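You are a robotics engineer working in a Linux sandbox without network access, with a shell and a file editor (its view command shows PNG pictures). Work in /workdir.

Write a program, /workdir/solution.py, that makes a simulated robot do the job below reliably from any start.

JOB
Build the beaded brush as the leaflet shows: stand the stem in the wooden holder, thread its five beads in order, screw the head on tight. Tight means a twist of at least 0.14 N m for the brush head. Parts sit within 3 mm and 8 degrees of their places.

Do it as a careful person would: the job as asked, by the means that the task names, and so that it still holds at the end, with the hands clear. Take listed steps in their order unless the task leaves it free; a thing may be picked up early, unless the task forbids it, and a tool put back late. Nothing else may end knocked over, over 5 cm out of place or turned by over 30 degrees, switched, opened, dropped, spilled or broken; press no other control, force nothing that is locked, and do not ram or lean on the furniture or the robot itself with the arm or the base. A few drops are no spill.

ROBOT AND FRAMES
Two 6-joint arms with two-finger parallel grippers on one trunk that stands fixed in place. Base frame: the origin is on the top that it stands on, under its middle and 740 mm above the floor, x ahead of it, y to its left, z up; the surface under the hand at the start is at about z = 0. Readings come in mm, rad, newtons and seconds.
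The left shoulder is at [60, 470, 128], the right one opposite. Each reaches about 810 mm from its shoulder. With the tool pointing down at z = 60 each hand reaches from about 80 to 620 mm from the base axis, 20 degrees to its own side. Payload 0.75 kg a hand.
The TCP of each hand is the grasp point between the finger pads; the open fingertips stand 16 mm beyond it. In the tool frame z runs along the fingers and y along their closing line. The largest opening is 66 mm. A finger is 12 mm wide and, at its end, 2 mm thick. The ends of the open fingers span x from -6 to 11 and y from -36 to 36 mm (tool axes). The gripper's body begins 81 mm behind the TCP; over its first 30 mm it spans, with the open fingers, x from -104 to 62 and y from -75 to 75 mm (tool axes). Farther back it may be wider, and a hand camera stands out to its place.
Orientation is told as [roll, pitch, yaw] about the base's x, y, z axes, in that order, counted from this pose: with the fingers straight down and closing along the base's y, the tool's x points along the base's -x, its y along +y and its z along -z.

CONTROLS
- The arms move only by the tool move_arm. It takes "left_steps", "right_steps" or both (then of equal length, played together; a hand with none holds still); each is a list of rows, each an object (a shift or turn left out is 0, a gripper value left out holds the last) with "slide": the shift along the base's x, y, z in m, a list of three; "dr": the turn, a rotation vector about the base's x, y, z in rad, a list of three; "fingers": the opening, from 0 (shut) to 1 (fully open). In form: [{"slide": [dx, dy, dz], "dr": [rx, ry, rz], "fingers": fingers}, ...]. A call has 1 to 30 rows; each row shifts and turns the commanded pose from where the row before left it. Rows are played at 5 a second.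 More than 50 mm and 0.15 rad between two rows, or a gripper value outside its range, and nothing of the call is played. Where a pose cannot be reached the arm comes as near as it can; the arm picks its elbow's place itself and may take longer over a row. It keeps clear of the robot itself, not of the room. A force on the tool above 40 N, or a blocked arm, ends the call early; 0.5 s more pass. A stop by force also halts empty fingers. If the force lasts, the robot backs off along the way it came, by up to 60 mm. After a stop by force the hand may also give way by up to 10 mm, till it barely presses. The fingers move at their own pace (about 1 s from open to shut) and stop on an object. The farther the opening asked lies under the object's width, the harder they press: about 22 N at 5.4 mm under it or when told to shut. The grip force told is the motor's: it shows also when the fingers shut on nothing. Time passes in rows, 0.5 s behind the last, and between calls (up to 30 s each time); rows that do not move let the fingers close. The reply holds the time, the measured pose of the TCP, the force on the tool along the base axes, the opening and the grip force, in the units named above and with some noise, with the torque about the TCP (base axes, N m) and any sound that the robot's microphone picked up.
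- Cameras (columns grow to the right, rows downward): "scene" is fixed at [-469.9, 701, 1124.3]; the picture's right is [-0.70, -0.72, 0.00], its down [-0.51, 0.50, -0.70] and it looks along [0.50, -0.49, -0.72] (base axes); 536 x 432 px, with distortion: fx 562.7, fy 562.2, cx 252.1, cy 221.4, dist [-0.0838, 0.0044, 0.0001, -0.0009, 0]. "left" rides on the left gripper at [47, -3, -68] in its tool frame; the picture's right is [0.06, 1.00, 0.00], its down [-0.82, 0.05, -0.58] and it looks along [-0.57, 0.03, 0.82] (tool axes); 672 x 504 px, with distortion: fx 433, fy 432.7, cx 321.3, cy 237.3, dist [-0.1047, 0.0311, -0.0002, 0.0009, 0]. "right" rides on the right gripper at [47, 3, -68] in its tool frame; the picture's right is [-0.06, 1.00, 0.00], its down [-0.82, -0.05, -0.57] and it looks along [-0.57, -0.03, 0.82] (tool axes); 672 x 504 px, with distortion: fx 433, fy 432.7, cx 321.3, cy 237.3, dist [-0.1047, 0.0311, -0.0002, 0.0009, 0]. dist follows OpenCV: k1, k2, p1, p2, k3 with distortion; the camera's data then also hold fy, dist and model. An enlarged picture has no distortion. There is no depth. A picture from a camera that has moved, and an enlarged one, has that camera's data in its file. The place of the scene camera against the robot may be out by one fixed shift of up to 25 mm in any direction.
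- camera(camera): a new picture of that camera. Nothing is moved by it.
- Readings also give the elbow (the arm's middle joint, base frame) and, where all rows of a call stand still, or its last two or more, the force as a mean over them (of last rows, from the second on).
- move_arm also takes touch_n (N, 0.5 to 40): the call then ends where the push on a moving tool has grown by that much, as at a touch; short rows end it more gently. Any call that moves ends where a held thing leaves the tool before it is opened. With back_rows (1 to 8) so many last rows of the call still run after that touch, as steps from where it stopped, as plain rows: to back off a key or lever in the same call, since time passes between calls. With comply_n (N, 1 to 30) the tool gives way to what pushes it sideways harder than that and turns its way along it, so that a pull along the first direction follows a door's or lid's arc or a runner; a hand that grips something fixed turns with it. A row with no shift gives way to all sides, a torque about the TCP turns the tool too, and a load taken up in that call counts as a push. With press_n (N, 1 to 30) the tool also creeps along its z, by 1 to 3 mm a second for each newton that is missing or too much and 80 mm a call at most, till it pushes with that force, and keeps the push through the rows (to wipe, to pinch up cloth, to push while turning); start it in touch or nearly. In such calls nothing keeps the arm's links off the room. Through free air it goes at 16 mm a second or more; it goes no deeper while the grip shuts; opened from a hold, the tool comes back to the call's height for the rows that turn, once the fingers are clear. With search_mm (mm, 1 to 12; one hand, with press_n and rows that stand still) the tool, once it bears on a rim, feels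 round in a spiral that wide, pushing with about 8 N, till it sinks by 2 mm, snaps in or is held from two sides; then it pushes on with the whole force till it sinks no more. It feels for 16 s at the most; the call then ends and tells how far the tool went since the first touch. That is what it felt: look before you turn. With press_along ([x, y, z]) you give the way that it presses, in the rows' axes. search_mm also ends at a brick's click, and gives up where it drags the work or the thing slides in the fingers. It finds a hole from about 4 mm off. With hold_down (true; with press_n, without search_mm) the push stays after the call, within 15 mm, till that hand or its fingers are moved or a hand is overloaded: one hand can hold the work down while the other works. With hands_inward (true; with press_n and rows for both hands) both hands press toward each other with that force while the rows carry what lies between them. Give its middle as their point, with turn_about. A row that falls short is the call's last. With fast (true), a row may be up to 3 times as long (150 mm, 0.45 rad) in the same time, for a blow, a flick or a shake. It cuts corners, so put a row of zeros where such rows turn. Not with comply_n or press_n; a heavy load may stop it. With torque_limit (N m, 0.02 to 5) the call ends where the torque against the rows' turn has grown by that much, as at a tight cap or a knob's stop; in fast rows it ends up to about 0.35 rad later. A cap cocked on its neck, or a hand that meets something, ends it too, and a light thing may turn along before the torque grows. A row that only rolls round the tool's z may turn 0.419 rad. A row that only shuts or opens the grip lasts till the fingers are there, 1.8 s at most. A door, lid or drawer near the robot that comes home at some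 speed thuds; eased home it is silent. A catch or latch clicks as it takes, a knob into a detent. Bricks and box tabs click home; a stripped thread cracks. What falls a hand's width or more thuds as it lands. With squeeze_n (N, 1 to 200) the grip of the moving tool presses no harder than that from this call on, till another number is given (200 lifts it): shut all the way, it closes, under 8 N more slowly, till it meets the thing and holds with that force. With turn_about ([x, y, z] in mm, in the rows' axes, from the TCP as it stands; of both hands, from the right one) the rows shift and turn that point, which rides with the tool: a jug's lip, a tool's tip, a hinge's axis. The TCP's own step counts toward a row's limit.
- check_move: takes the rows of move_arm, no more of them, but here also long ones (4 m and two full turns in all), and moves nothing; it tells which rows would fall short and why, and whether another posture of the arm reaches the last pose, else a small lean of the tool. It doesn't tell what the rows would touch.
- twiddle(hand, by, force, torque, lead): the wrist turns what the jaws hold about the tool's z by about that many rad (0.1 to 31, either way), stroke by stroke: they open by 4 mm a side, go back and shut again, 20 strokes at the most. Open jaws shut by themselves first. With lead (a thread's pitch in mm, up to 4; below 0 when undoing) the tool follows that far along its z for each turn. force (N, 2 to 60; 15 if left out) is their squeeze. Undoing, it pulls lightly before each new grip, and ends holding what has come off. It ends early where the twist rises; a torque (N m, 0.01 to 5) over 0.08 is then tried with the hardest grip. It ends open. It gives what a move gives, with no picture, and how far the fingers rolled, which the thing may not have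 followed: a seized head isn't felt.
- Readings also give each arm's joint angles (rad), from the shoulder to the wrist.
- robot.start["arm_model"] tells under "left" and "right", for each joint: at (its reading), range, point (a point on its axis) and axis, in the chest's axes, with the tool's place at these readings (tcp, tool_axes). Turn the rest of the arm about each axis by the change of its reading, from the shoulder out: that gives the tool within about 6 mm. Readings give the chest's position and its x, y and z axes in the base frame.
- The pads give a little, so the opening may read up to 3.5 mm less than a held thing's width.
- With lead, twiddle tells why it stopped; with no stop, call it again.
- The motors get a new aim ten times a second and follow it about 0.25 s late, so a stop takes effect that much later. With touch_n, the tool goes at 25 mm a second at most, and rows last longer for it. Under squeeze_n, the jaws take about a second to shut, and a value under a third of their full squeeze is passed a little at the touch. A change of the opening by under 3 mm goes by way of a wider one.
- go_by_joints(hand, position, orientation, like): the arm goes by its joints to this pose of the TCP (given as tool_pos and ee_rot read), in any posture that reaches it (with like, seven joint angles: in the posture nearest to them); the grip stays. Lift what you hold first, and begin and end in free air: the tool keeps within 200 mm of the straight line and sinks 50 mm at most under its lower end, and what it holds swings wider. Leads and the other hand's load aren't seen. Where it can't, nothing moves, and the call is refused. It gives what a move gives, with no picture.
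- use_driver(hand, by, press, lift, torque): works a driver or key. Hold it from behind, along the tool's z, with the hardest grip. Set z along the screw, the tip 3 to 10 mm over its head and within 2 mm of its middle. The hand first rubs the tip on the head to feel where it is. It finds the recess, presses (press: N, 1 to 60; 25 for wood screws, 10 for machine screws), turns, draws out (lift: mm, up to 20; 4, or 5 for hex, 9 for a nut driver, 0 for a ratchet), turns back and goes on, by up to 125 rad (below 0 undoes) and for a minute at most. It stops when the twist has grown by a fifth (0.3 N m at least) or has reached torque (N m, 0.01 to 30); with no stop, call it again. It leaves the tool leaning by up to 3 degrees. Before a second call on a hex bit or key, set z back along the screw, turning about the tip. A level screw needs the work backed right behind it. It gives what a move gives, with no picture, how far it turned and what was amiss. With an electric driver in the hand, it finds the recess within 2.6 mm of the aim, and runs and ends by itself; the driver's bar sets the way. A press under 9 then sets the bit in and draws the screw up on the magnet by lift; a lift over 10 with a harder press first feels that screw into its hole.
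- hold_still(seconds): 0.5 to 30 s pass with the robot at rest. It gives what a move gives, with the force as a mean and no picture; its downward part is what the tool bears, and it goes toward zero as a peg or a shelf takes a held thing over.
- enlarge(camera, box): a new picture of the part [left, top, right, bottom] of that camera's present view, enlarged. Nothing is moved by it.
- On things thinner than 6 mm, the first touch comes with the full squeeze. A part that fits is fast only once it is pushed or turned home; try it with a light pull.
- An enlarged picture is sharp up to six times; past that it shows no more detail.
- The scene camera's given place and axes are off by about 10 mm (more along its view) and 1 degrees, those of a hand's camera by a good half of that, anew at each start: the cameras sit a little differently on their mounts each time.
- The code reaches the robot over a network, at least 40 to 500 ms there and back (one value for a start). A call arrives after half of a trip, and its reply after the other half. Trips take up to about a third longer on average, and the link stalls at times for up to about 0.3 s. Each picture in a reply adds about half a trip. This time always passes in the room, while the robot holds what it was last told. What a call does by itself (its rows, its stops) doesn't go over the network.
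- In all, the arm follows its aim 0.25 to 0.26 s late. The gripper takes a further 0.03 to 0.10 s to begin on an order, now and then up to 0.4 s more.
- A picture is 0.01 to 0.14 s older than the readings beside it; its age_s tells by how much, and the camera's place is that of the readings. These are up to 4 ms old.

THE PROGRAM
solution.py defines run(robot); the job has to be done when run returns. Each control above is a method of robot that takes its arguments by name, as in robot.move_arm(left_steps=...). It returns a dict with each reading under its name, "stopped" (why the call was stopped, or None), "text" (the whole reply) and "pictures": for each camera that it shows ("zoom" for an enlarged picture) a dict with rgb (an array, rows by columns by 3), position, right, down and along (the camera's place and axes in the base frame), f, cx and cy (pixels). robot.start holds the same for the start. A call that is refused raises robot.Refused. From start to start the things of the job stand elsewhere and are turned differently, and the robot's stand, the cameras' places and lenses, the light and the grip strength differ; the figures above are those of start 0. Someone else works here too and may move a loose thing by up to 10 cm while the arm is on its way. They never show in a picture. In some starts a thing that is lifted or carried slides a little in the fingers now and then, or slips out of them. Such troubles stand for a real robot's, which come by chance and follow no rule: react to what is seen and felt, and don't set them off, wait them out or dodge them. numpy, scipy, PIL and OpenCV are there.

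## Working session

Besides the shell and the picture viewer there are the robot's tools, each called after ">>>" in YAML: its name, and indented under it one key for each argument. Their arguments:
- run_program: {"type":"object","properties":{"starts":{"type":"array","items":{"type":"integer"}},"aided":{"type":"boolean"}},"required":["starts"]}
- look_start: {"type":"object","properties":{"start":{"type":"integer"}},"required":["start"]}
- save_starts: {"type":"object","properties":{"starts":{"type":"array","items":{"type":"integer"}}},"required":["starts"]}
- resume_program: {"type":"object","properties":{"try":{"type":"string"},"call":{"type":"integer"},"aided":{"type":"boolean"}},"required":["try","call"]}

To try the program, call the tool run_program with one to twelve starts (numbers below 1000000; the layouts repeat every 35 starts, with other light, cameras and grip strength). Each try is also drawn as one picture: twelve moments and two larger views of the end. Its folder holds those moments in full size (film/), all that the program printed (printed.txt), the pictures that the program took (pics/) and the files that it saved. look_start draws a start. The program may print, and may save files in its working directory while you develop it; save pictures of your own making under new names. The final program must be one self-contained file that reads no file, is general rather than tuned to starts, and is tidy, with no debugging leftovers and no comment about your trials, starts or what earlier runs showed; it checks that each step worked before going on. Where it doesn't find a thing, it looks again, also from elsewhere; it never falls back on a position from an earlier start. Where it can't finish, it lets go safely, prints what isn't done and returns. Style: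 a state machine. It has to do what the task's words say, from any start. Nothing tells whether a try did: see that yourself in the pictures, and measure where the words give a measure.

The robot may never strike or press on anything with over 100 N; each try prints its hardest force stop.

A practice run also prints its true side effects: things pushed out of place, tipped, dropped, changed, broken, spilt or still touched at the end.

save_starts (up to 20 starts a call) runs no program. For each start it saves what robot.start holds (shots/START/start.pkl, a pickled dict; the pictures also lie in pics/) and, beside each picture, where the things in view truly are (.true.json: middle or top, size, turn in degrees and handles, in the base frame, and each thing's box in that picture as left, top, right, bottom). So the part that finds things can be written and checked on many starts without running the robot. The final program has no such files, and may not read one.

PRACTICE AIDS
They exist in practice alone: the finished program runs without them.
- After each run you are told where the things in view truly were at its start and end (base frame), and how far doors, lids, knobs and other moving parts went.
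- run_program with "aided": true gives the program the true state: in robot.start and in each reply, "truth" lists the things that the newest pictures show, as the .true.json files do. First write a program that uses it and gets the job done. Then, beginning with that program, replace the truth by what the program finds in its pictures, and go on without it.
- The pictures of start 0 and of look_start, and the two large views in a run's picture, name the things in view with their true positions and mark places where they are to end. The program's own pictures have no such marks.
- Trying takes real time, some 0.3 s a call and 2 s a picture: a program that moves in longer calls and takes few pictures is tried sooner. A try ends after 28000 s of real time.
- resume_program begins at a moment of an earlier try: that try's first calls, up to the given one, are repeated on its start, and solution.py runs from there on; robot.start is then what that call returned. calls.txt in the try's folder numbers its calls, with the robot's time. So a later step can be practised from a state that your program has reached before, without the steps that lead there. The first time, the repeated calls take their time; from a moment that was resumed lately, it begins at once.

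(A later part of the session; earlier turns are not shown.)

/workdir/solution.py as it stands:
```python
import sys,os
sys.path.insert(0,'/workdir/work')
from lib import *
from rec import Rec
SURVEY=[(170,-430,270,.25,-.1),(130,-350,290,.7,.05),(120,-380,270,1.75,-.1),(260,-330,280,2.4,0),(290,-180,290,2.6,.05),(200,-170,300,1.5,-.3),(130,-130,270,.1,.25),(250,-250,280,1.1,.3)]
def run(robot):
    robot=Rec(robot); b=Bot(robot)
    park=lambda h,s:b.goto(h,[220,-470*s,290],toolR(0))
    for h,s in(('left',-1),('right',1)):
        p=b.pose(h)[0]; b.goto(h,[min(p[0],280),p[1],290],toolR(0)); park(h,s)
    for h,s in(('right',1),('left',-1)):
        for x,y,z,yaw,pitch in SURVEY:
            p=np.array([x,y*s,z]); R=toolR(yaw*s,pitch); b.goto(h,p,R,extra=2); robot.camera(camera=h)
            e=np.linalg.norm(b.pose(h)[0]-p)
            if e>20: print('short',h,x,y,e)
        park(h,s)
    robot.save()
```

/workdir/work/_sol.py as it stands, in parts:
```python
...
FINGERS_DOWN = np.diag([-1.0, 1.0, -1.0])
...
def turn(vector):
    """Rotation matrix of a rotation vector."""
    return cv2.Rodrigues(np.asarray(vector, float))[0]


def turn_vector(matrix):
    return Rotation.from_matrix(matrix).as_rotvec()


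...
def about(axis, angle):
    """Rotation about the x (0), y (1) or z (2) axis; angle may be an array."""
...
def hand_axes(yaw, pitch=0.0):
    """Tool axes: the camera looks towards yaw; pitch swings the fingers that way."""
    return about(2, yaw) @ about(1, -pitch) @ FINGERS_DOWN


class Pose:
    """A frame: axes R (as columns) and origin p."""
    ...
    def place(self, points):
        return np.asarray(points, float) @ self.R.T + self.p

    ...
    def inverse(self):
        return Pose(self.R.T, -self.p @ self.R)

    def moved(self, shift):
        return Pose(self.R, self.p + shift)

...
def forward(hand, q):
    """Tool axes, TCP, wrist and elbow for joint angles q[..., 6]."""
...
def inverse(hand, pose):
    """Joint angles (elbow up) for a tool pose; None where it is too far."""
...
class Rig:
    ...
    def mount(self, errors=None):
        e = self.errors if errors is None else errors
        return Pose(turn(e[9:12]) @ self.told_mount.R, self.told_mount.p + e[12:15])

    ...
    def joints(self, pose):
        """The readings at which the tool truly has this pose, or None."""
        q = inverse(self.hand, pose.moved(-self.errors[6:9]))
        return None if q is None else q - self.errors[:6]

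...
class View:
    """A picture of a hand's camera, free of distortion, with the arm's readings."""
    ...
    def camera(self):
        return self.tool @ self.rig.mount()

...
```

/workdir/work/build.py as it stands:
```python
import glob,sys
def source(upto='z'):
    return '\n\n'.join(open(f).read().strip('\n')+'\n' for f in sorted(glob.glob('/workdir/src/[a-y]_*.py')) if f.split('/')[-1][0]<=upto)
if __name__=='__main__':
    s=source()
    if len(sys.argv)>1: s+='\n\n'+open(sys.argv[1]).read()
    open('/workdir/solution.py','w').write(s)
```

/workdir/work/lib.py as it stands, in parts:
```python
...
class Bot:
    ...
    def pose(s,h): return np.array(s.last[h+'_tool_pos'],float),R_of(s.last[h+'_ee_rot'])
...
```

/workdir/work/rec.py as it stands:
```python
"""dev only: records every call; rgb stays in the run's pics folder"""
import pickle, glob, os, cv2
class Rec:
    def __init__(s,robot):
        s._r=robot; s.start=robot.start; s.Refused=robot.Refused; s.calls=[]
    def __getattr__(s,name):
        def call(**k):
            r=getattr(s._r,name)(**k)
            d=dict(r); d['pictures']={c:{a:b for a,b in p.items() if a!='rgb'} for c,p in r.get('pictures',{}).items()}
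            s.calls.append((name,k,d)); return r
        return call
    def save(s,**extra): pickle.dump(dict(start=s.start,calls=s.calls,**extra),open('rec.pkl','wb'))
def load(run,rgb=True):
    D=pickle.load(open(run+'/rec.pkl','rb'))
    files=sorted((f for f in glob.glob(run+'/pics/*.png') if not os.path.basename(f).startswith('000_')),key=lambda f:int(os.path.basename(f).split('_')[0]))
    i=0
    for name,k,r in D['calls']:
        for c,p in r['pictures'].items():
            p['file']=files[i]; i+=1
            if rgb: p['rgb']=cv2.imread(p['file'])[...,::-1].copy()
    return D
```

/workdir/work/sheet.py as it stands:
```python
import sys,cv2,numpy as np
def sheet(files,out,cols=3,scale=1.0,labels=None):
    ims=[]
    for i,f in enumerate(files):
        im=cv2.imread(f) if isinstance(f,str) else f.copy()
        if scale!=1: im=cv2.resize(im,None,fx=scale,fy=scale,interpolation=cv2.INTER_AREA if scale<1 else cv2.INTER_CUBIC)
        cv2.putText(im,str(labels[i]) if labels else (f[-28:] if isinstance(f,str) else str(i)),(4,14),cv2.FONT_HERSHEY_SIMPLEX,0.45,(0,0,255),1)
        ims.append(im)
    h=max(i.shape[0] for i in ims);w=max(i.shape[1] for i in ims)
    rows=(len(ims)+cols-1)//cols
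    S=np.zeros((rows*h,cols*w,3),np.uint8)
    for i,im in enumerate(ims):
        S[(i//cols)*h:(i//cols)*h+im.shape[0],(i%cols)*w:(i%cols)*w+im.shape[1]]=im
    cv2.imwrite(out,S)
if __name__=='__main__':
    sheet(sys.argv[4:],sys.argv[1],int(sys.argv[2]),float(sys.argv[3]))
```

View /workdir/work/s0.png

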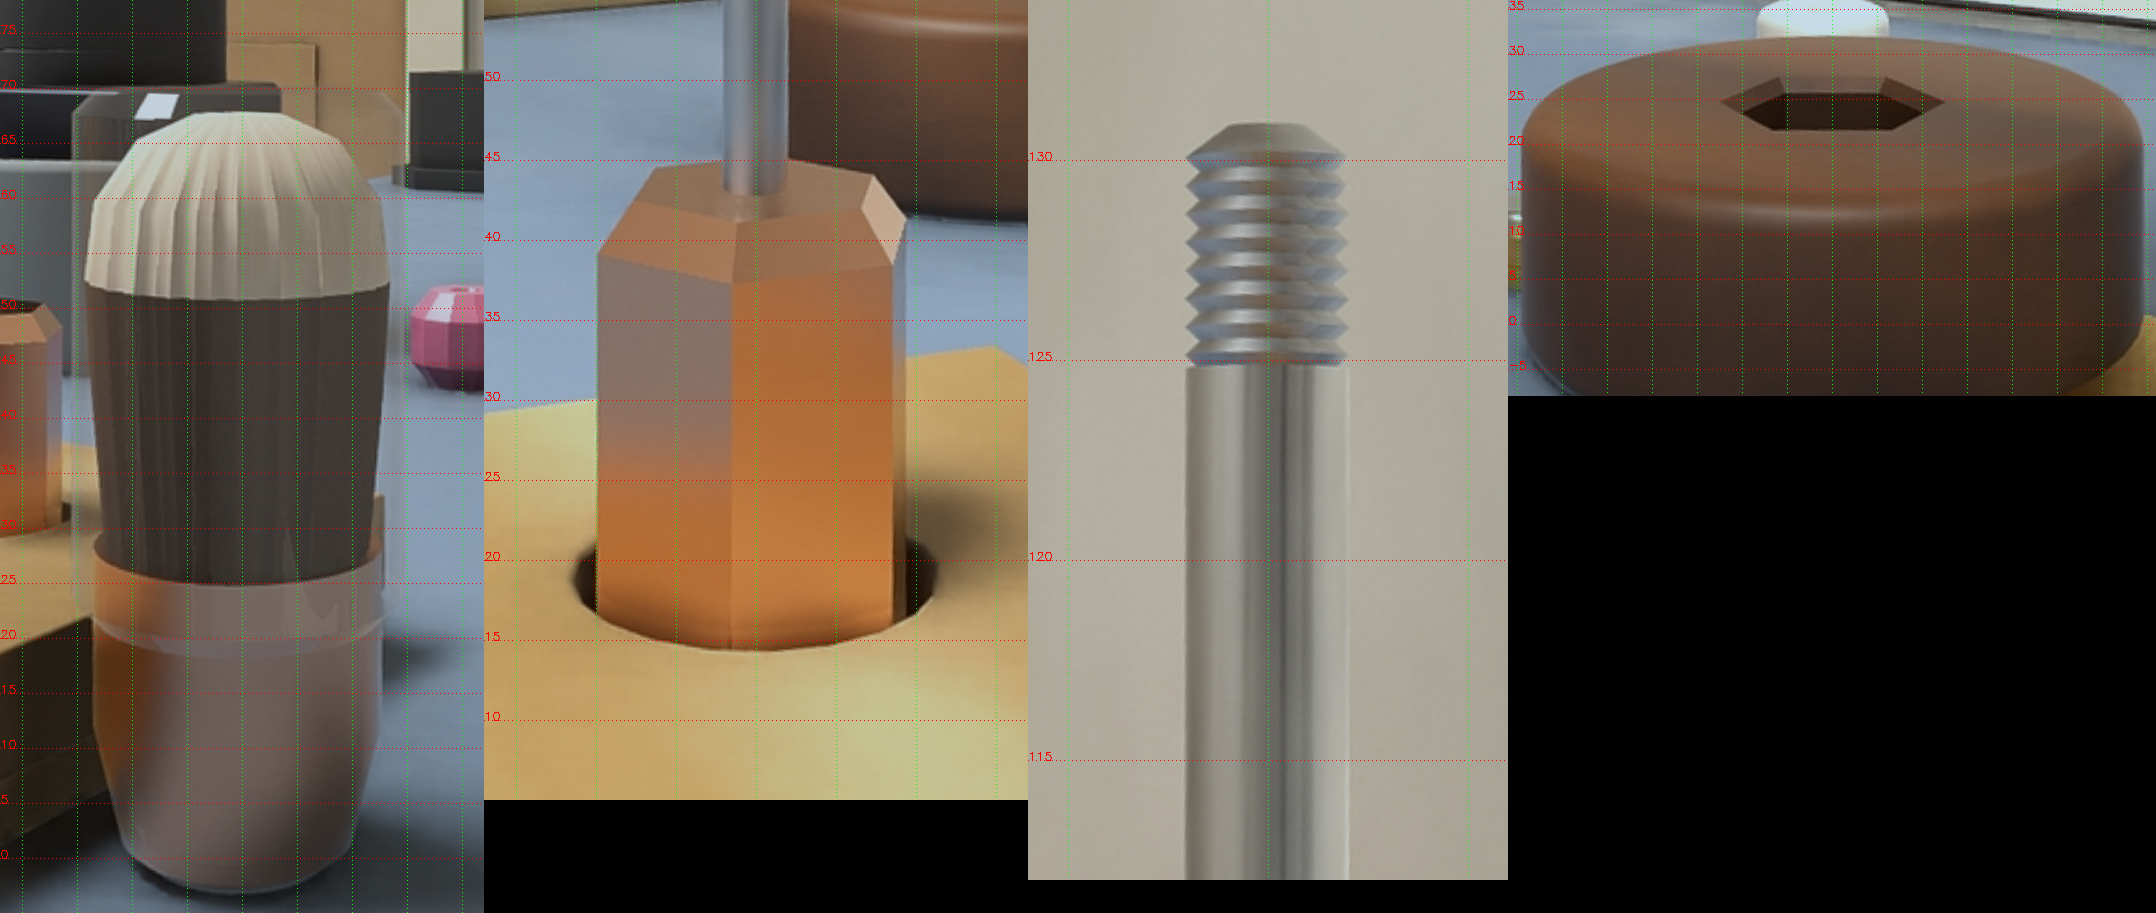

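```bash
cd /workdir && cat > src/g_arm.py <<'E'
# --------------------------------------------------------------------------
# Arms
# --------------------------------------------------------------------------

class Arm:
    """One arm with its gripper and camera. Poses are true ones, in the base frame."""

    BACKLASH = np.array([2.0, 7.0, 7.0, 2.5, 4.0, 2.5]) * 1e-3

    def __init__(self, robot, hand):
        self.robot, self.hand = robot, hand
        self.rig = Rig(hand, robot.start)
        self.slack = np.zeros(6)
        self.read(robot.start)

    def read(self, reply):
        axes = Rotation.from_euler("xyz", reply[self.hand + "_ee_rot"]).as_matrix() @ FINGERS_DOWN
        self.q = inverse(self.hand, Pose(axes, reply[self.hand + "_tool_pos"]))
        self.opening = reply[self.hand + "_gripper_width"]
        self.reply = reply

    @property
    def tool(self):
        return self.rig.tool(self.q)

    def rows(self, path):
        """The rows that lead the motors' aim through these joint angles."""
        R, p = forward(self.hand, np.vstack([self.q + self.slack, path]))[:2]
        turns = turn_vector(R[1:] @ R[:-1].transpose(0, 2, 1))
        return [{"slide": (s / 1000).tolist(), "dr": t.tolist()} for s, t in zip(np.diff(p, axis=0), turns)]

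    def play(self, rows, **options):
        """Play rows; False if the robot stopped them."""
        for first in range(0, len(rows), 30):
            self.read(self.robot.move_arm(**{self.hand + "_steps": rows[first:first + 30]}, **options))
            if self.reply["stopped"]:
                return False
        return True

    def follow(self, corners, pace=35.0, **options):
        """Go through these joint angles, at pace mm a row at most."""
        path = [self.q + self.slack]
        for corner in corners:
            R, p = forward(self.hand, np.linspace(path[-1], corner, 9))[:2]
            turns = norm(turn_vector(R[1:] @ R[:-1].transpose(0, 2, 1)), axis=1)
            count = 8 * max(norm(np.diff(p, axis=0), axis=1).max() / pace, turns.max() / 0.13)
            path += list(np.linspace(path[-1], corner, int(count) + 2)[1:])
        done = self.play(self.rows(path[1:]), **options)
        self.slack = np.clip(path[-1] - self.q, -self.BACKLASH, self.BACKLASH) if done else np.zeros(6)
        return done

    def line(self, goal, pace=20.0, **options):
        """Go straight to a pose. Joints that turn round are first led through their backlash."""
        start = self.tool
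        swing = turn_vector(goal.R @ start.R.T)
        count = int(max(norm(goal.p - start.p) / pace, norm(swing) / 0.12)) + 1
        q, slack, corners = self.q, self.slack, []
        for share in np.arange(1, count + 1) / count:
            nxt = self.rig.joints(Pose(turn(share * swing) @ start.R, start.p + share * (goal.p - start.p)))
            if nxt is None:
                return False
            slack = np.clip(slack + 6 * (nxt - q), -self.BACKLASH, self.BACKLASH)
            q = nxt
            corners.append(q + slack)
        return self.follow(corners, **options)

    def settle(self, goal, tolerance=0.4, tries=6):
        """Go to a pose and correct what the soft joints leave over."""
        for _ in range(tries):
            if not self.line(goal):
                return False
            if norm(self.tool.p - goal.p) < tolerance and norm(turn_vector(goal.R @ self.tool.R.T)) < 0.008:
                break
        return True

    def fingers(self, opening, **options):
        self.play([{"fingers": float(np.clip(opening / 66.0, 0, 1))}, {}], **options)

    def look(self):
        return View(self.rig, self.robot.camera(camera=self.hand)["pictures"][self.hand], self.opening)

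    def zoom(self, point, width):
        """An enlarged picture round a point that shows about width mm across."""
        lens = self.rig.lens
        local = (self.tool @ self.rig.mount()).local(point)
        xy = local[:2] / max(local[2], 1.0)
        middle = [lens["cx"], lens["cy"]] + lens["f"] * xy * (1 + lens["dist"][0] * min(xy @ xy, 1.0))
        full = np.array(lens["rgb"].shape[1::-1])
        size = np.clip(lens["f"] * width / max(local[2], 1.0) / full[0], 1 / 6, 1) * full
        corner = np.clip(middle - size / 2, 0, full - size)
        box = [int(n) for n in np.r_[corner, corner + size]]
        return View(self.rig, self.robot.enlarge(camera=self.hand, box=box)["pictures"]["zoom"], self.opening)
E
cat > work/x1.py <<'E'
import sys; sys.path.insert(0,'/workdir/work')
from rec import Rec
np.set_printoptions(suppress=True,precision=2,linewidth=200)
CAL15=np.r_[np.radians([-0.3,-0.05,0.18,0.95,-0.54,-0.24]),-0.8,-1.6,0.7,np.radians([-0.59,-0.36,0.2]),5.7,10.7,1.1]
def at(R,local,P): return Pose(R,np.array(P,float)-R@np.array(local,float))
def tr(robot,name):
    for n,k,r in robot.calls[::-1]:
        for t in r.get('truth',[]):
            if t['name']==name: return (t['centre'],t['yaw'],t['tilt'])
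def descend(a,goal,step=3.,tag='',stop=4.):
    z=a.tool.p[2]; short=0
    for i in range(60):
        z0=a.tool.p[2]
        if z0<goal.p[2]+0.3: return True
        zt=max(goal.p[2],z0-step); a.line(Pose(goal.R,np.r_[goal.p[:2],zt]))
        got=z0-a.tool.p[2]; short=short+(z0-zt)-got if got<0.5*(z0-zt) else 0
        print(tag,a.tool.p-goal.p,'F',np.array(a.reply['right_force']),'short %.1f'%short,a.reply['stopped'] or '')
        if short>stop: return False
def run(robot):
    robot=Rec(robot)
    try: go(robot)
    finally: robot.save()
def go(robot):
    a=Arm(robot,'right'); a.rig.errors=CAL15.copy(); l=Arm(robot,'left')
    l.line(Pose(hand_axes(0),[220,470,290]),pace=35)
    a.line(Pose(a.tool.R,np.r_[a.tool.p[:2],260]),pace=35)
    G=[4,0,10]; R=hand_axes(np.radians(57),.5); g=at(R,G,[123,-197,33])
    a.fingers(40)
    pre=g.moved(-np.array([np.cos(1),np.sin(1),0])*35+[0,0,25])
    a.follow([a.rig.joints(pre.moved([0,0,150]))]); a.settle(pre,1); a.look(); a.settle(g); print('at',a.tool.p-g.p); a.look()
    a.fingers(0); print('grip',a.opening,a.reply['right_finger_force'],a.tool.p-g.p); a.look(); a.zoom([123,-197,33],60); print(tr(robot,'brush stem'))
    held=a.tool.inverse()@Pose(about(2,np.radians(57)),[123,-197,6])
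    a.line(g.moved([0,0,15]),pace=5); a.line(g.moved([0,0,60])); a.look(); print(a.opening,tr(robot,'brush stem'),(a.tool@held).place([0,0,62]))
    goal=Pose(about(2,np.radians(60)),[230,-50,0])@held.inverse()
    a.settle(goal.moved([0,0,60]),1); a.look(); a.settle(goal.moved([0,0,30])); a.look(); a.zoom([230,-50,40],80); print(tr(robot,'brush stem'))
    descend(a,goal,tag='stem'); a.look(); print(tr(robot,'brush stem'),(a.tool@held).p)
    a.fingers(40); a.look(); print(tr(robot,'brush stem'))
    a.line(a.tool.moved([-18,-30,25])); a.look(); a.line(a.tool.moved([0,0,130])); a.look(); print(tr(robot,'brush stem'))
    # white bead
    R=hand_axes(np.radians(90),.4); g=at(R,G,[314,1,8.5])
    a.follow([a.rig.joints(g.moved([0,0,190]))]); a.settle(g.moved([0,0,40]),1); a.look(); a.settle(g); a.look(); print('at',a.tool.p-g.p)
    a.fingers(0); print('grip',a.opening,a.reply['right_finger_force'],a.tool.p-g.p); a.zoom([314,1,6.5],45)
    held=a.tool.inverse()@Pose(np.eye(3),[314,1,0]); held.p[1]=0
    a.line(g.moved([0,0,170])); a.zoom((a.tool@held).place([0,0,6]),45); print(a.opening,tr(robot,'white bead'),(a.tool@held).place([0,0,6.5]))
    goal=Pose(about(2,np.radians(-20)),[230,-50,40])@held.inverse()
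    a.settle(goal.moved([0,0,115]),1); a.look(); a.settle(goal.moved([0,0,96])); a.look(); a.zoom((a.tool@held).p,50)
    descend(a,goal.moved([0,0,65]),tag='bead'); a.look(); descend(a,goal.moved([0,0,-3]),step=10,tag='bead'); a.look()
    a.fingers(40); a.look(); a.line(a.tool.moved([0,0,150])); a.look(); print(tr(robot,'white bead'),tr(robot,'brush stem'))
E
python3 work/build.py work/x1.py
```

```text
(no output)
```

>>> run_program:
  starts: [15]
  aided: true

```text
start 15: the program ran to its end; ended at 88 s after 104 calls; force stops 0; side effects: none; picture: runs/012_start15/film.png
truly, at the start (base frame, mm): brush stem middle [123.0, -197.0, 68.0], turned -93.0 degrees; teal bead middle [108.0, 89.0, 9.0], turned 38.0 degrees; white bead middle [314.0, 1.0, 7.0], turned 8.0 degrees; pink bead middle [100.0, -8.0, 10.0], turned 68.0 degrees; gold bead middle [122.0, 42.0, 6.0], turned 2.0 degrees; purple bead middle [320.0, 143.0, 9.0], turned -147.0 degrees; brush head middle [175.0, -224.0, 35.0], turned -161.0 degrees; leaflet middle [465.0, -113.0, 133.0], turned -87.0 degrees; orange bead middle [245.0, 210.0, 19.0], turned -90.0 degrees; parts board middle [122.0, -227.0, 12.0], turned -93.0 degrees; black bead middle [195.0, 185.0, 17.0], turned -90.0 degrees; parts board middle [220.0, 160.0, 9.0], turned -90.0 degrees
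truly, at the end (base frame, mm): brush stem middle [230.0, -50.0, 72.0], turned -90.0 degrees; teal bead middle [108.0, 89.0, 9.0], turned 38.0 degrees; white bead middle [230.0, -49.0, 53.0], turned -11.0 degrees; pink bead middle [100.0, -8.0, 10.0], turned 68.0 degrees; gold bead middle [122.0, 42.0, 6.0], turned 2.0 degrees; purple bead middle [320.0, 143.0, 9.0], turned -147.0 degrees; brush head middle [175.0, -224.0, 35.0], turned -161.0 degrees; leaflet middle [465.0, -113.0, 133.0], turned -87.0 degrees; parts board middle [122.0, -227.0, 12.0], turned -93.0 degrees; parts board middle [220.0, 160.0, 9.0], turned -90.0 degrees; black bead middle [195.0, 185.0, 17.0], turned -90.0 degrees
at [ 0.13 -0.85  0.6 ]
grip 16.7 33.3 [ 0.52 -0.77  0.88]
([123.0, -197.0, 68.0], -93.0, 0)
16.7 ([122.0, -194.0, 129.0], -93.0, 0) [ 121.47 -193.39  128.79]
([231.0, -51.0, 91.0], -90.0, 0)
stem [-1.17  0.28 28.47] F [0.4 1.6 3.7] short 1.7 
stem [-1.85 -0.11 25.18] F [-3.3 -9.7  0.4] short 0.0 
stem [ 0.78  0.56 23.59] F [-0.8 -0.9  2.7] short 0.0 
stem [-0.74 -0.45 19.87] F [0.5 0.3 2.8] short 0.0 
stem [-0.81 -0.35 16.29] F [-3.4 -5.5  2.4] short 0.0 
stem [-0.76 -0.58 13.31] F [-0.3  2.6  3.5] short 0.0 
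stem [-0.47 -0.49  9.91] F [-2.6 -8.9  4. ] short 0.0 
stem [0.04 0.4  9.7 ] F [-3.9 -4.9 11.8] short 2.8 
stem [-0.16  0.89  9.6 ] F [-4.9 -5.8 17.8] short 5.7 
([230.0, -49.0, 72.0], -90.0, 1) [230.04 -48.89   9.61]
([230.0, -50.0, 72.0], -90.0, 0)
([230.0, -50.0, 72.0], -90.0, 0)
at [ 0.34  0.06 -0.72]
grip 20.5 33.0 [-0.52 -0.13 -1.  ]
20.5 ([316.0, 5.0, 166.0], 8.0, 1) [316.64   5.36 165.58]
bead [-0.36  0.74 27.87] F [ 3.3 10.8  1.1] short 0.0 
bead [ 0.08 -0.98 22.98] F [ 3.1 10.8  1.7] short 0.0 
bead [ 0.79 -0.61 21.57] F [2.3 3.6 3.8] short 1.6 
bead [ 0.09 -0.2  21.58] F [-2.5 -5.3 -0.6] short 4.6 
bead [-1.06 -2.04 79.39] F [0.2 0.8 4. ] short 0.0 
bead [-1.41 -3.58 65.39] F [-0.1  1.3  4.5] short 0.0 
bead [-0.92 -2.44 51.8 ] F [0.9 0.4 5.2] short 0.0 
bead [-1.44 -2.   38.31] F [1.  0.8 4.2] short 0.0 
bead [-0.74 -1.46 24.83] F [0.2 1.1 4.5] short 0.0 
bead [-0.14 -0.53 11.45] F [-1.1  1.8  4.7] short 0.0 
bead [1.51 2.32 8.81] F [-1.8 -3.  20.5] short 7.4 
([230.0, -49.0, 53.0], -11.0, 0) ([230.0, -50.0, 72.0], -90.0, 0)
```

```bash
cd /workdir && ls runs/012_start15/pics | grep png | tr '\n' ' ' && python3 work/sheet.py work/s0.png 6 0.48 $(ls runs/012_start15/pics/*.png | grep -v 000_)
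```

```text
000_left.png 000_right.png 000_scene.png 010_right.png 018_right.png 021_right.png 022_zoom.png 025_right.png 033_right.png 041_right.png 042_zoom.png 054_right.png 056_right.png 058_right.png 061_right.png 070_right.png 078_right.png 080_zoom.png 083_zoom.png 091_right.png 099_right.png 100_zoom.png 105_right.png 114_right.png 117_right.png 119_right.png 
```

View /workdir/work/s0.png

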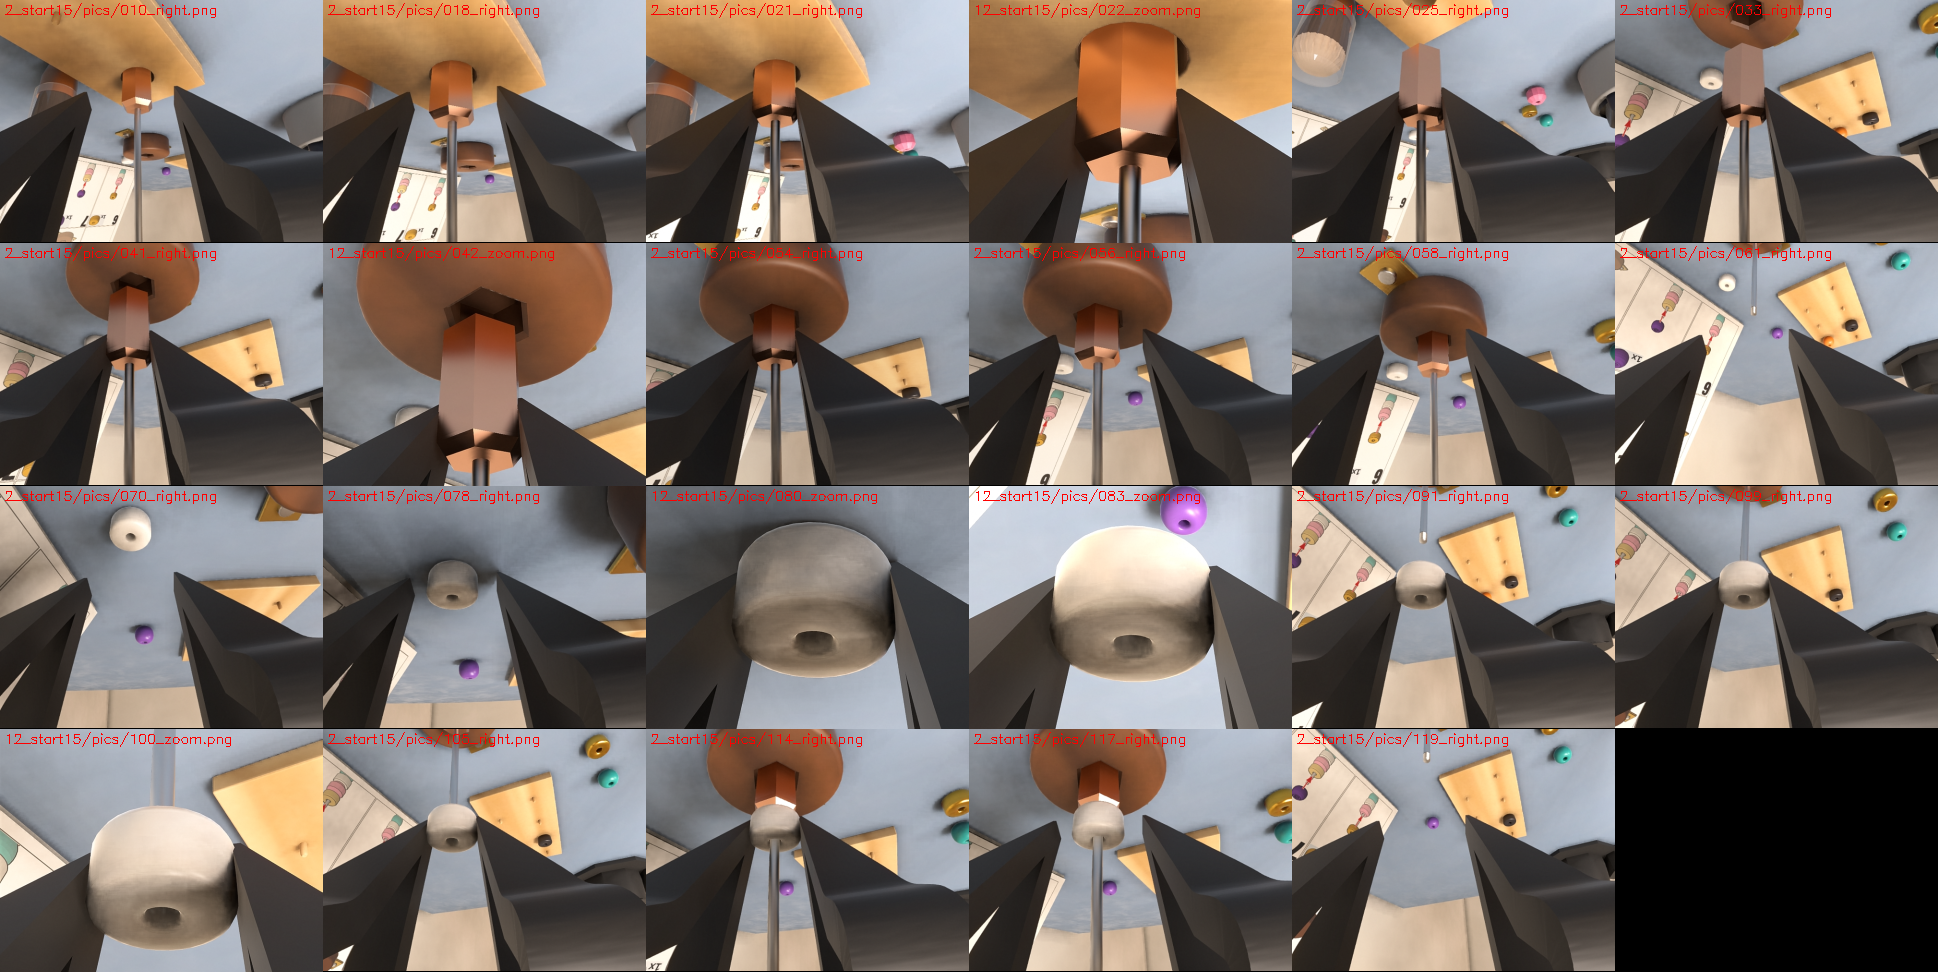

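```bash
cd /workdir && cat > work/x2.py <<'E'
import sys; sys.path.insert(0,'/workdir/work')
from rec import Rec
def run(robot):
    robot=Rec(robot); rng=np.random.default_rng(1)
    a=Arm(robot,'right')
    a.line(Pose(a.tool.R,np.r_[a.tool.p[:2],290]),pace=35)
    for P,yaw,pitch in(([200,-200,200],1.0,.45),([220,-60,220],1.5,0)):
        a.line(Pose(hand_axes(yaw,pitch),P),pace=35)
        def step(d,extra=0):
            a.slack=np.zeros(6); a.play(a.rows([a.q+d])+[{}]*extra)
        # staircase with reversals, all joints at once
        for s,n in((1,12),(-1,18),(1,18),(-1,6),(1,6),(-1,10)):
            for i in range(n): step(s*np.array([1,2,-2,1.5,1.5,1.5])*1e-3)
        for s in(1,-1):
            step(s*np.array([1,1,-1,1,1,1])*.03)
            for i in range(8): step(np.zeros(6))
    robot.save()
E
python3 work/build.py work/x2.py
```

```text
(no output)
```

>>> run_program:
  starts: [15,23,4]

```text
start 15: the program ran to its end; ended at 144 s after 179 calls; force stops 0; side effects: none; picture: runs/013_start15/film.png
truly, at the start (base frame, mm): brush stem middle [123.0, -197.0, 68.0], turned -93.0 degrees; teal bead middle [108.0, 89.0, 9.0], turned 38.0 degrees; white bead middle [314.0, 1.0, 7.0], turned 8.0 degrees; pink bead middle [100.0, -8.0, 10.0], turned 68.0 degrees; gold bead middle [122.0, 42.0, 6.0], turned 2.0 degrees; purple bead middle [320.0, 143.0, 9.0], turned -147.0 degrees; brush head middle [175.0, -224.0, 35.0], turned -161.0 degrees; leaflet middle [465.0, -113.0, 133.0], turned -87.0 degrees; orange bead middle [245.0, 210.0, 19.0], turned -90.0 degrees; parts board middle [122.0, -227.0, 12.0], turned -93.0 degrees; black bead middle [195.0, 185.0, 17.0], turned -90.0 degrees; parts board middle [220.0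, 160.0, 9.0], turned -90.0 degrees
truly, at the end (base frame, mm): brush stem middle [123.0, -197.0, 68.0], turned -93.0 degrees; teal bead middle [108.0, 89.0, 9.0], turned 38.0 degrees; white bead middle [314.0, 1.0, 7.0], turned 8.0 degrees; pink bead middle [100.0, -8.0, 10.0], turned 68.0 degrees; gold bead middle [122.0, 42.0, 6.0], turned 2.0 degrees; purple bead middle [320.0, 143.0, 9.0], turned -147.0 degrees; brush head middle [175.0, -224.0, 35.0], turned -161.0 degrees; leaflet middle [465.0, -113.0, 133.0], turned -87.0 degrees; parts board middle [122.0, -227.0, 12.0], turned -93.0 degrees; parts board middle [220.0, 160.0, 9.0], turned -90.0 degrees; black bead middle [195.0, 185.0, 17.0], turned -90.0 degrees; orange bead middle [245.0, 210.0, 19.0], turned -90.0 degrees

start 23: the program ran to its end; ended at 193 s after 179 calls; force stops 0; side effects: none; picture: runs/013_start23/film.png
truly, at the start (base frame, mm): brush stem middle [236.0, -270.0, 68.0], turned -69.0 degrees; teal bead middle [142.0, 2.0, 9.0], turned -103.0 degrees; white bead middle [341.0, -99.0, 7.0], turned -95.0 degrees; pink bead middle [294.0, -4.0, 10.0], turned -84.0 degrees; gold bead middle [165.0, 221.0, 6.0], turned 67.0 degrees; purple bead middle [334.0, -159.0, 9.0], turned -91.0 degrees; brush head middle [134.0, -294.0, 15.0], turned -76.0 degrees; parts board middle [270.0, 110.0, 9.0], turned -90.0 degrees; black bead middle [245.0, 135.0, 17.0], turned -90.0 degrees; orange bead middle [295.0, 160.0, 19.0], turned -90.0 degrees; leaflet middle [518.0, -42.0, 133.0], turned -83.0 degrees; parts board middle [247.0, -298.0, 12.0], turned -69.0 degrees
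truly, at the end (base frame, mm): brush stem middle [236.0, -270.0, 68.0], turned -69.0 degrees; teal bead middle [142.0, 2.0, 9.0], turned -103.0 degrees; white bead middle [341.0, -99.0, 7.0], turned -95.0 degrees; pink bead middle [294.0, -4.0, 10.0], turned -84.0 degrees; gold bead middle [165.0, 221.0, 6.0], turned 67.0 degrees; purple bead middle [334.0, -159.0, 9.0], turned -91.0 degrees; brush head middle [134.0, -294.0, 15.0], turned -76.0 degrees; parts board middle [270.0, 110.0, 9.0], turned -90.0 degrees; black bead middle [245.0, 135.0, 17.0], turned -90.0 degrees; orange bead middle [295.0, 160.0, 19.0], turned -90.0 degrees; leaflet middle [518.0, -42.0, 133.0], turned -83.0 degrees; parts board middle [247.0, -298.0, 12.0], turned -69.0 degrees

start 4: the program ran to its end; ended at 183 s after 179 calls; force stops 0; side effects: none; picture: runs/013_start4/film.png
truly, at the start (base frame, mm): brush stem middle [128.0, -296.0, 68.0], turned -90.0 degrees; teal bead middle [256.0, 165.0, 19.0], turned 17.0 degrees; white bead middle [54.0, -168.0, 7.0], turned 108.0 degrees; pink bead middle [126.0, 85.0, 10.0], turned -11.0 degrees; gold bead middle [278.0, -93.0, 6.0], turned 49.0 degrees; purple bead middle [310.0, -144.0, 9.0], turned 143.0 degrees; brush head middle [114.0, -199.0, 35.0], turned 113.0 degrees; parts board middle [128.0, -326.0, 12.0], turned -90.0 degrees; orange bead middle [286.0, 133.0, 19.0], turned -113.0 degrees; black bead middle [231.0, 130.0, 17.0], turned -113.0 degrees; leaflet middle [472.0, -83.0, 133.0], turned -87.0 degrees; parts board middle [244.0, 97.0, 9.0], turned -113.0 degrees
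truly, at the end (base frame, mm): brush stem middle [128.0, -296.0, 68.0], turned -90.0 degrees; teal bead middle [256.0, 165.0, 19.0], turned 17.0 degrees; white bead middle [54.0, -168.0, 7.0], turned 108.0 degrees; pink bead middle [126.0, 85.0, 10.0], turned -11.0 degrees; gold bead middle [278.0, -93.0, 6.0], turned 49.0 degrees; purple bead middle [310.0, -144.0, 9.0], turned 143.0 degrees; brush head middle [114.0, -199.0, 35.0], turned 113.0 degrees; parts board middle [244.0, 97.0, 9.0], turned -113.0 degrees; black bead middle [231.0, 130.0, 17.0], turned -113.0 degrees; orange bead middle [286.0, 133.0, 19.0], turned -113.0 degrees; leaflet middle [472.0, -83.0, 133.0], turned -87.0 degrees; parts board middle [128.0, -326.0, 12.0], turned -90.0 degrees
```

```bash
cd /workdir/work && cat > t6.py <<'E'
from S import *
def series(run,hand='right'):
    D=load(run,False); st=D['start']
    P=lambda r:Pose(Rotation.from_euler('xyz',r[hand+'_ee_rot']).as_matrix()@FINGERS_DOWN,r[hand+'_tool_pos'])
    aim=P(st); out=[]
    for n,k,r in D['calls']:
        if n!='move_arm': continue
        for row in k.get(hand+'_steps',[]): aim=Pose(turn(row.get('dr',[0,0,0]))@aim.R,aim.p+1000*np.array(row.get('slide',[0,0,0])))
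        out.append(np.r_[r['time_s'],inverse(hand,aim),inverse(hand,P(r))])
    return np.array(out)
if __name__=='__main__':
  rows=[]
  for run in('013_start15','013_start23','013_start4'):
    A=series('../runs/'+run); ims=[]
    for j in range(6):
        im=np.full((330,330,3),255,np.uint8)
        for seg,col in((A[1:72],(255,0,0)),(A[90:161],(0,0,255))):
            c=(seg[:,1+j]-seg[0,1+j])*1e3; m=(seg[:,7+j]-seg[0,7+j])*1e3
            pts=np.c_[165+c*5,165-m*5].astype(np.int32); cv2.polylines(im,[pts],False,col,1)
            for p in pts: cv2.circle(im,tuple(map(int,p)),2,col,-1)
        for g in range(-30,31,10): im[165+g*5,::3]=150; im[::3,165+g*5]=150
        ims.append(im)
    rows.append(np.hstack(ims))
    for s in(72,81,161,170): print(run,s,'dt',A[s+1,0]-A[s,0],'creep',(A[s+1,7:]-A[s,7:])*1e3,(A[s+3,7:]-A[s,7:])*1e3,(A[s+8,7:]-A[s,7:])*1e3)
  cv2.imwrite('s0.png',np.vstack(rows))
E
python3 t6.py
```

```text
013_start15 72 dt 0.6999999999999957 creep [ 1.9   1.42 -0.32 -0.28 -0.09  1.03] [ 0.98  1.01 -1.7   1.87  0.4  -0.13] [ 1.92  2.36 -4.38  1.42  1.76  0.94]
013_start15 81 dt 0.8000000000000114 creep [-1.53 -1.17  1.8  -1.26 -1.47 -1.58] [-2.53 -2.86  2.38 -0.71 -0.4  -2.82] [-3.33 -4.02  3.91 -0.31 -0.79 -3.76]
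013_start15 161 dt 0.799999999999983 creep [-0.31  3.64 -5.3   2.78  6.59  0.13] [ 0.05  4.27 -6.56  2.79  7.22  0.51] [ 1.24  4.03 -6.59  2.39  5.25  1.6 ]
013_start15 170 dt 0.799999999999983 creep [-0.8  -0.33  0.82  0.02 -0.5   1.19] [-1.17 -0.89  1.32  0.02 -0.44  0.82] [-0.77 -2.17  1.21 -1.89  0.35  1.11]
013_start23 72 dt 1.0 creep [ 1.84  0.91 -1.35  0.09  0.43 -0.2 ] [ 1.92  2.61 -3.94  0.06  1.33 -0.13] [ 1.91  2.59 -6.34  2.05  1.45 -1.35]
013_start23 81 dt 1.0 creep [-5.14 -0.38  0.6   0.25 -0.19 -4.77] [-5.32 -1.28  2.6   0.3  -1.31 -4.91] [-5.71 -1.91  3.07  0.51 -1.16 -5.39]
013_start23 161 dt 1.0999999999999943 creep [ 0.14  3.25 -6.36  4.28  7.94  5.67] [ 0.44  2.77 -6.67  4.67  6.77  5.99] [ 1.55  2.54 -8.01  4.74  8.3   9.14]
013_start23 170 dt 1.0 creep [ 0.1  -0.67  1.65 -1.99 -1.42 -3.08] [ 0.4  -1.47  3.5  -3.96 -2.9  -3.95] [-0.37 -3.16  7.65 -3.79 -6.38 -9.66]
013_start4 72 dt 1.0 creep [ 1.38  0.62 -0.8  -0.66  0.21  1.6 ] [ 2.7   1.93 -2.79 -1.28  0.93  3.13] [ 3.89  2.1  -4.06 -2.23  0.09  4.61]
013_start4 81 dt 1.0 creep [-0.34 -2.94  2.53  0.18  0.4  -0.42] [-0.52 -3.99  3.64  0.27  0.32 -0.63] [-4.3  -7.03  7.13  2.81 -2.37 -7.3 ]
013_start4 161 dt 1.0999999999999943 creep [ 0.94  1.03 -1.87  0.34 -0.22  2.96] [ 1.38  1.99 -3.32  0.35  0.24  3.41] [ 1.89  3.33 -5.31  0.36  0.88  3.95]
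013_start4 170 dt 1.0 creep [-1.28 -0.43  1.31 -0.02 -0.86 -1.29] [-1.65 -1.01  2.17 -0.03 -1.15 -1.67] [-2.37 -3.37  5.02  0.56 -3.53 -2.38]
```

View /workdir/work/s0.png

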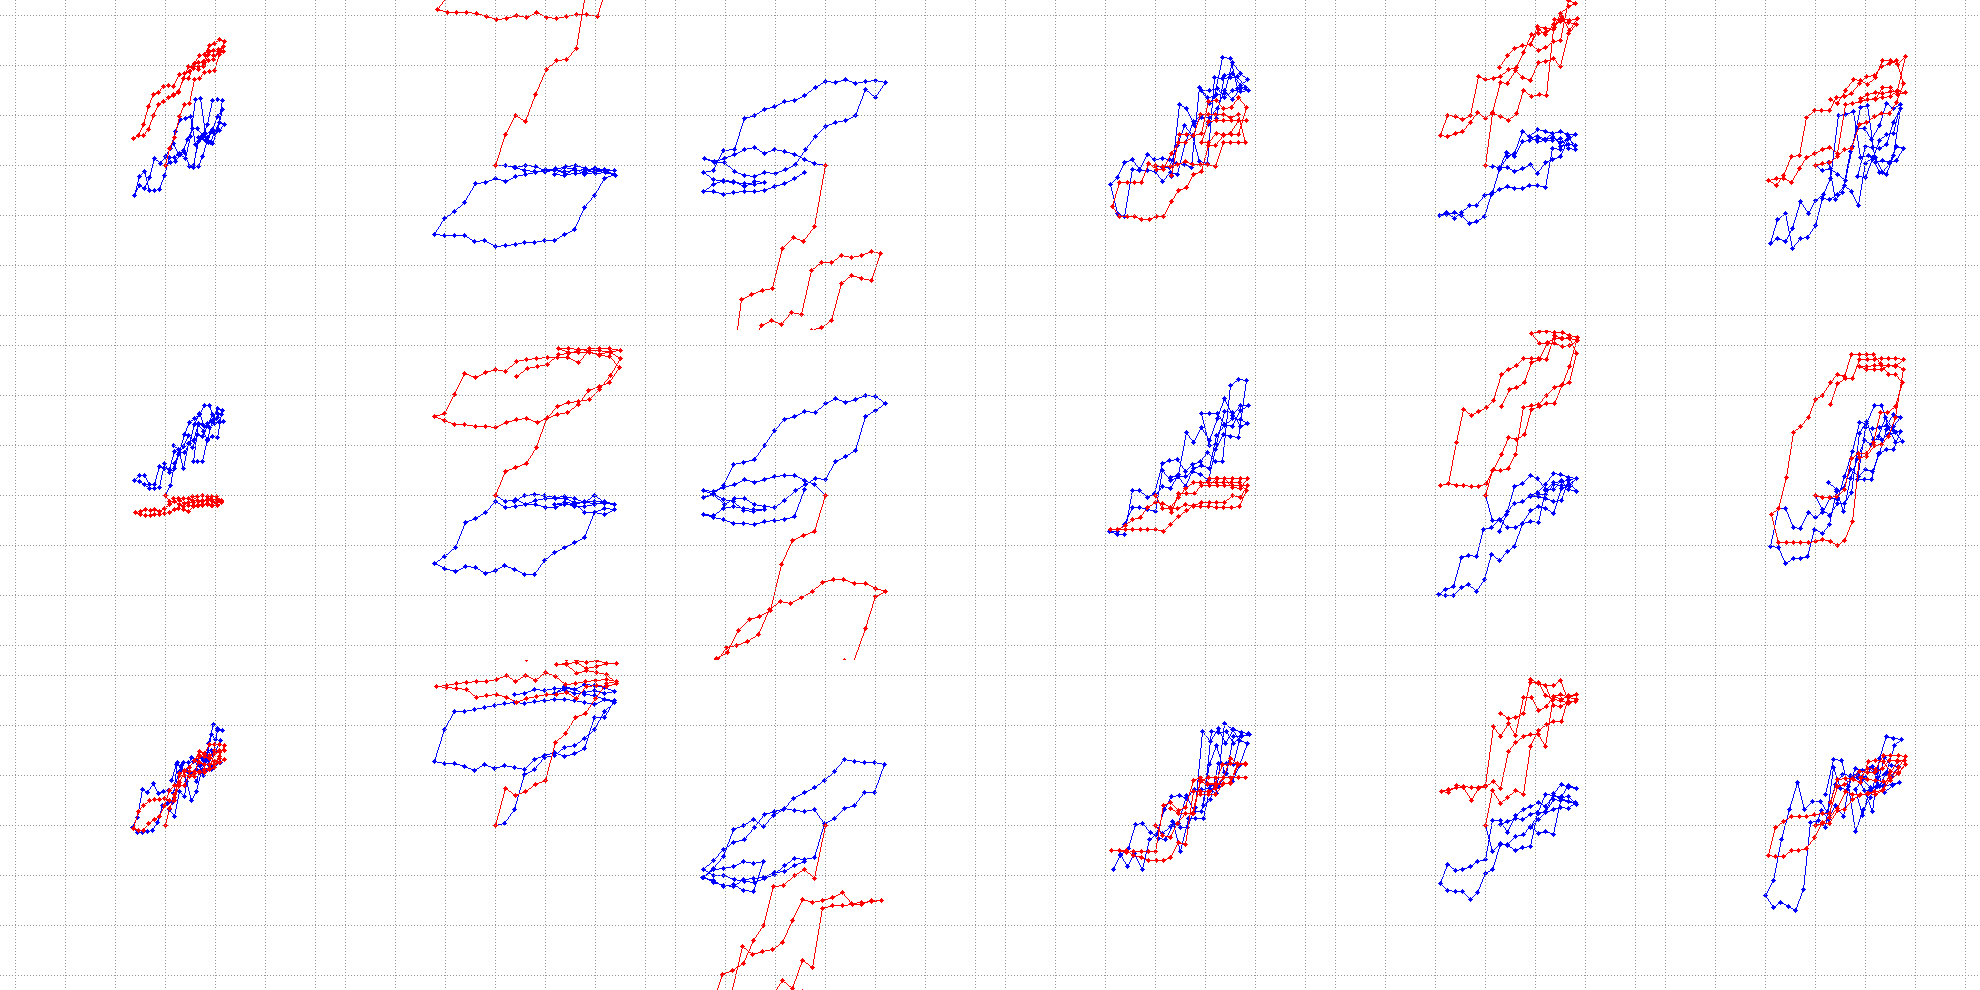

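```bash
cd /workdir/work && cat > t7.py <<'E'
from S import *
from t6 import series
np.set_printoptions(precision=3)
D=load('../runs/013_start15',False); C=[c for c in D['calls']]
A=series('../runs/013_start15')
for i in list(range(102,122))+list(range(160,171)):
    r=C[i][2]; print(i,r['time_s'],r['right_tool_pos'],r['right_ee_rot'],np.round((np.array(r['right_joint angles'])[[0,1,3,4,5,6]]-A[100,1:7])*1e3).astype(int),np.round((A[i,1:7]-A[100,1:7])*1e3).astype(int))
print(C[165][2]['text'])
E
python3 t7.py
```

```text
102 84.3 [213.8, -55.0, 217.6] [0.014, 0.003, 1.505] [ -4   1   3   7   3 -10] [ 2  4 -4  3  3  3]
103 85.1 [212.7, -54.3, 217.4] [0.019, 0.0, 1.501] [-4  1  3 12  3 -5] [ 1  2 -2  2  2  1]
104 85.9 [213.1, -54.4, 217.4] [0.019, 0.002, 1.501] [-4  1  3 12  3 -6] [0 0 0 0 0 0]
105 86.7 [213.3, -54.2, 217.4] [0.019, 0.0, 1.501] [-4  2  3 10  1 -6] [-1 -2  2 -1 -2 -1]
106 87.4 [214.0, -54.6, 217.2] [0.019, 0.0, 1.501] [-6  2  3 10  1 -8] [-2 -4  4 -3 -3 -3]
107 88.2 [214.1, -54.6, 217.1] [0.019, 0.0, 1.501] [-6  2  3 10  1 -8] [-3 -6  6 -4 -5 -4]
108 89.0 [214.8, -54.6, 216.9] [0.019, 0.0, 1.501] [ -8   2   3  10   1 -10] [-4 -8  8 -6 -6 -6]
109 89.8 [216.2, -55.3, 216.0] [0.015, 0.001, 1.501] [-10   2   6   7  -2 -12] [ -5 -10  10  -7  -8  -7]
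110 90.6 [216.6, -55.5, 214.5] [0.014, 0.003, 1.501] [-10   2  11   5  -7 -12] [ -6 -12  12  -9  -9  -9]
111 91.4 [216.7, -55.6, 214.4] [0.014, 0.003, 1.501] [-10   1  13   5  -7 -12] [ -7 -14  14 -10 -11 -10]
112 92.2 [218.0, -56.4, 214.0] [0.012, 0.004, 1.501] [-13   1  13   3  -7 -13] [ -8 -16  16 -12 -12 -12]
113 92.9 [218.5, -56.7, 213.9] [0.009, 0.005, 1.501] [-13   1  15   0  -7 -13] [ -9 -18  18 -13 -14 -13]
114 93.7 [218.5, -56.8, 213.9] [0.009, 0.005, 1.501] [-13   1  15   0  -7 -13] [-10 -20  20 -15 -15 -15]
115 94.5 [218.7, -57.2, 213.2] [0.011, 0.007, 1.501] [-13   1  17   0  -7 -15] [-11 -22  22 -16 -17 -16]
116 95.3 [219.6, -57.4, 211.3] [0.007, 0.007, 1.508] [-15   1  24  -2 -14 -24] [-12 -24  24 -18 -18 -18]
117 96.1 [220.5, -58.0, 211.2] [0.007, 0.007, 1.506] [-17   1  25  -2 -14 -24] [-13 -26  26 -19 -20 -20]
118 96.9 [222.0, -58.6, 211.4] [0.007, 0.007, 1.506] [-20   1  25  -2 -14 -27] [-14 -28  28 -21 -21 -21]
119 97.7 [222.9, -58.9, 211.4] [0.007, 0.007, 1.506] [-22  -1  25  -2 -14 -29] [-15 -30  30 -22 -23 -23]
120 98.5 [223.9, -59.8, 211.1] [0.002, 0.007, 1.504] [-22  -5  32  -9 -20 -29] [-16 -32  32 -24 -24 -24]
121 99.3 [224.0, -59.9, 211.3] [0.0, 0.007, 1.504] [-22  -5  31  -9 -20 -29] [-15 -30  30 -22 -23 -23]
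160 130.0 [219.7, -56.5, 212.7] [0.009, 0.009, 1.497] [-13   6  11  -2  -6 -13] [ -8 -16  16 -12 -12 -12]
161 130.8 [202.6, -51.7, 216.1] [0.035, 0.01, 1.504] [15  9 -4 24 15  9] [ 22  14 -14  18  18  19]
162 131.6 [202.2, -51.6, 216.1] [0.039, 0.014, 1.504] [15 11 -6 26 19 11] [ 22  14 -14  18  18  19]
163 132.3 [202.2, -51.5, 216.2] [0.039, 0.014, 1.504] [15 11 -8 26 19 11] [ 22  14 -14  18  18  19]
164 133.1 [202.1, -51.4, 216.2] [0.039, 0.014, 1.504] [15 11 -8 26 21 11] [ 22  14 -14  18  18  19]
165 133.9 [202.1, -51.4, 216.3] [0.038, 0.012, 1.504] [15 11 -8 26 21 13] [ 22  14 -14  18  18  19]
166 134.7 [202.1, -51.3, 216.3] [0.038, 0.012, 1.504] [15 11 -8 26 21 13] [ 22  14 -14  18  18  19]
167 135.5 [201.9, -51.0, 216.3] [0.038, 0.012, 1.504] [15 11 -9 26 21 13] [ 22  14 -14  18  18  19]
168 136.3 [201.9, -50.9, 216.3] [0.038, 0.012, 1.504] [15 11 -9 26 21 13] [ 22  14 -14  18  18  19]
169 137.1 [201.8, -50.9, 216.3] [0.038, 0.012, 1.504] [15 11 -9 26 21 13] [ 22  14 -14  18  18  19]
170 137.8 [218.1, -55.7, 209.8] [0.012, 0.016, 1.505] [-11  11  11   0  -4 -15] [ -8 -16  17 -12 -13 -11]
time_s: 133.9
left_tool_pos: [395.6, 470.5, 204.1]
left_ee_rot: [0.004, 0.007, -0.002]
left_force: [-1.2, 0.8, -0.9]
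left_mean force: [0.02, 0.17, -0.16]
left_ft_torque: [-0.01, 0.02, -0.05]
left_gripper_width: 66.1
left_finger_force: 0.0
left_joint angles: [0.0, -0.07, 0.0, 1.733, -0.003, 1.485, -0.003]
left_elbow: [98.0, 470.2, 431.0]
right_tool_pos: [202.1, -51.4, 216.3]
right_ee_rot: [0.038, 0.012, 1.504]
right_force: [-2.4, -8.2, -3.6]
right_mean force: [-3.3, -9.57, -4.0]
right_ft_torque: [0.15, -0.14, 0.01]
right_gripper_width: 66.1
right_finger_force: 0.0
right_joint angles: [1.229, 0.307, 0.0, 1.197, 0.033, 1.662, -0.272]
right_elbow: [109.0, -331.1, 395.9]
right joints allow a turn about the tool's z of: [3.316, -2.793]
chest position: [-0.1, 0.2, 127.9]
chest axes: [[1.0, 0.0, 0.0], [0.0, 1.0, 0.0], [0.0, 0.0, 1.0]]
```

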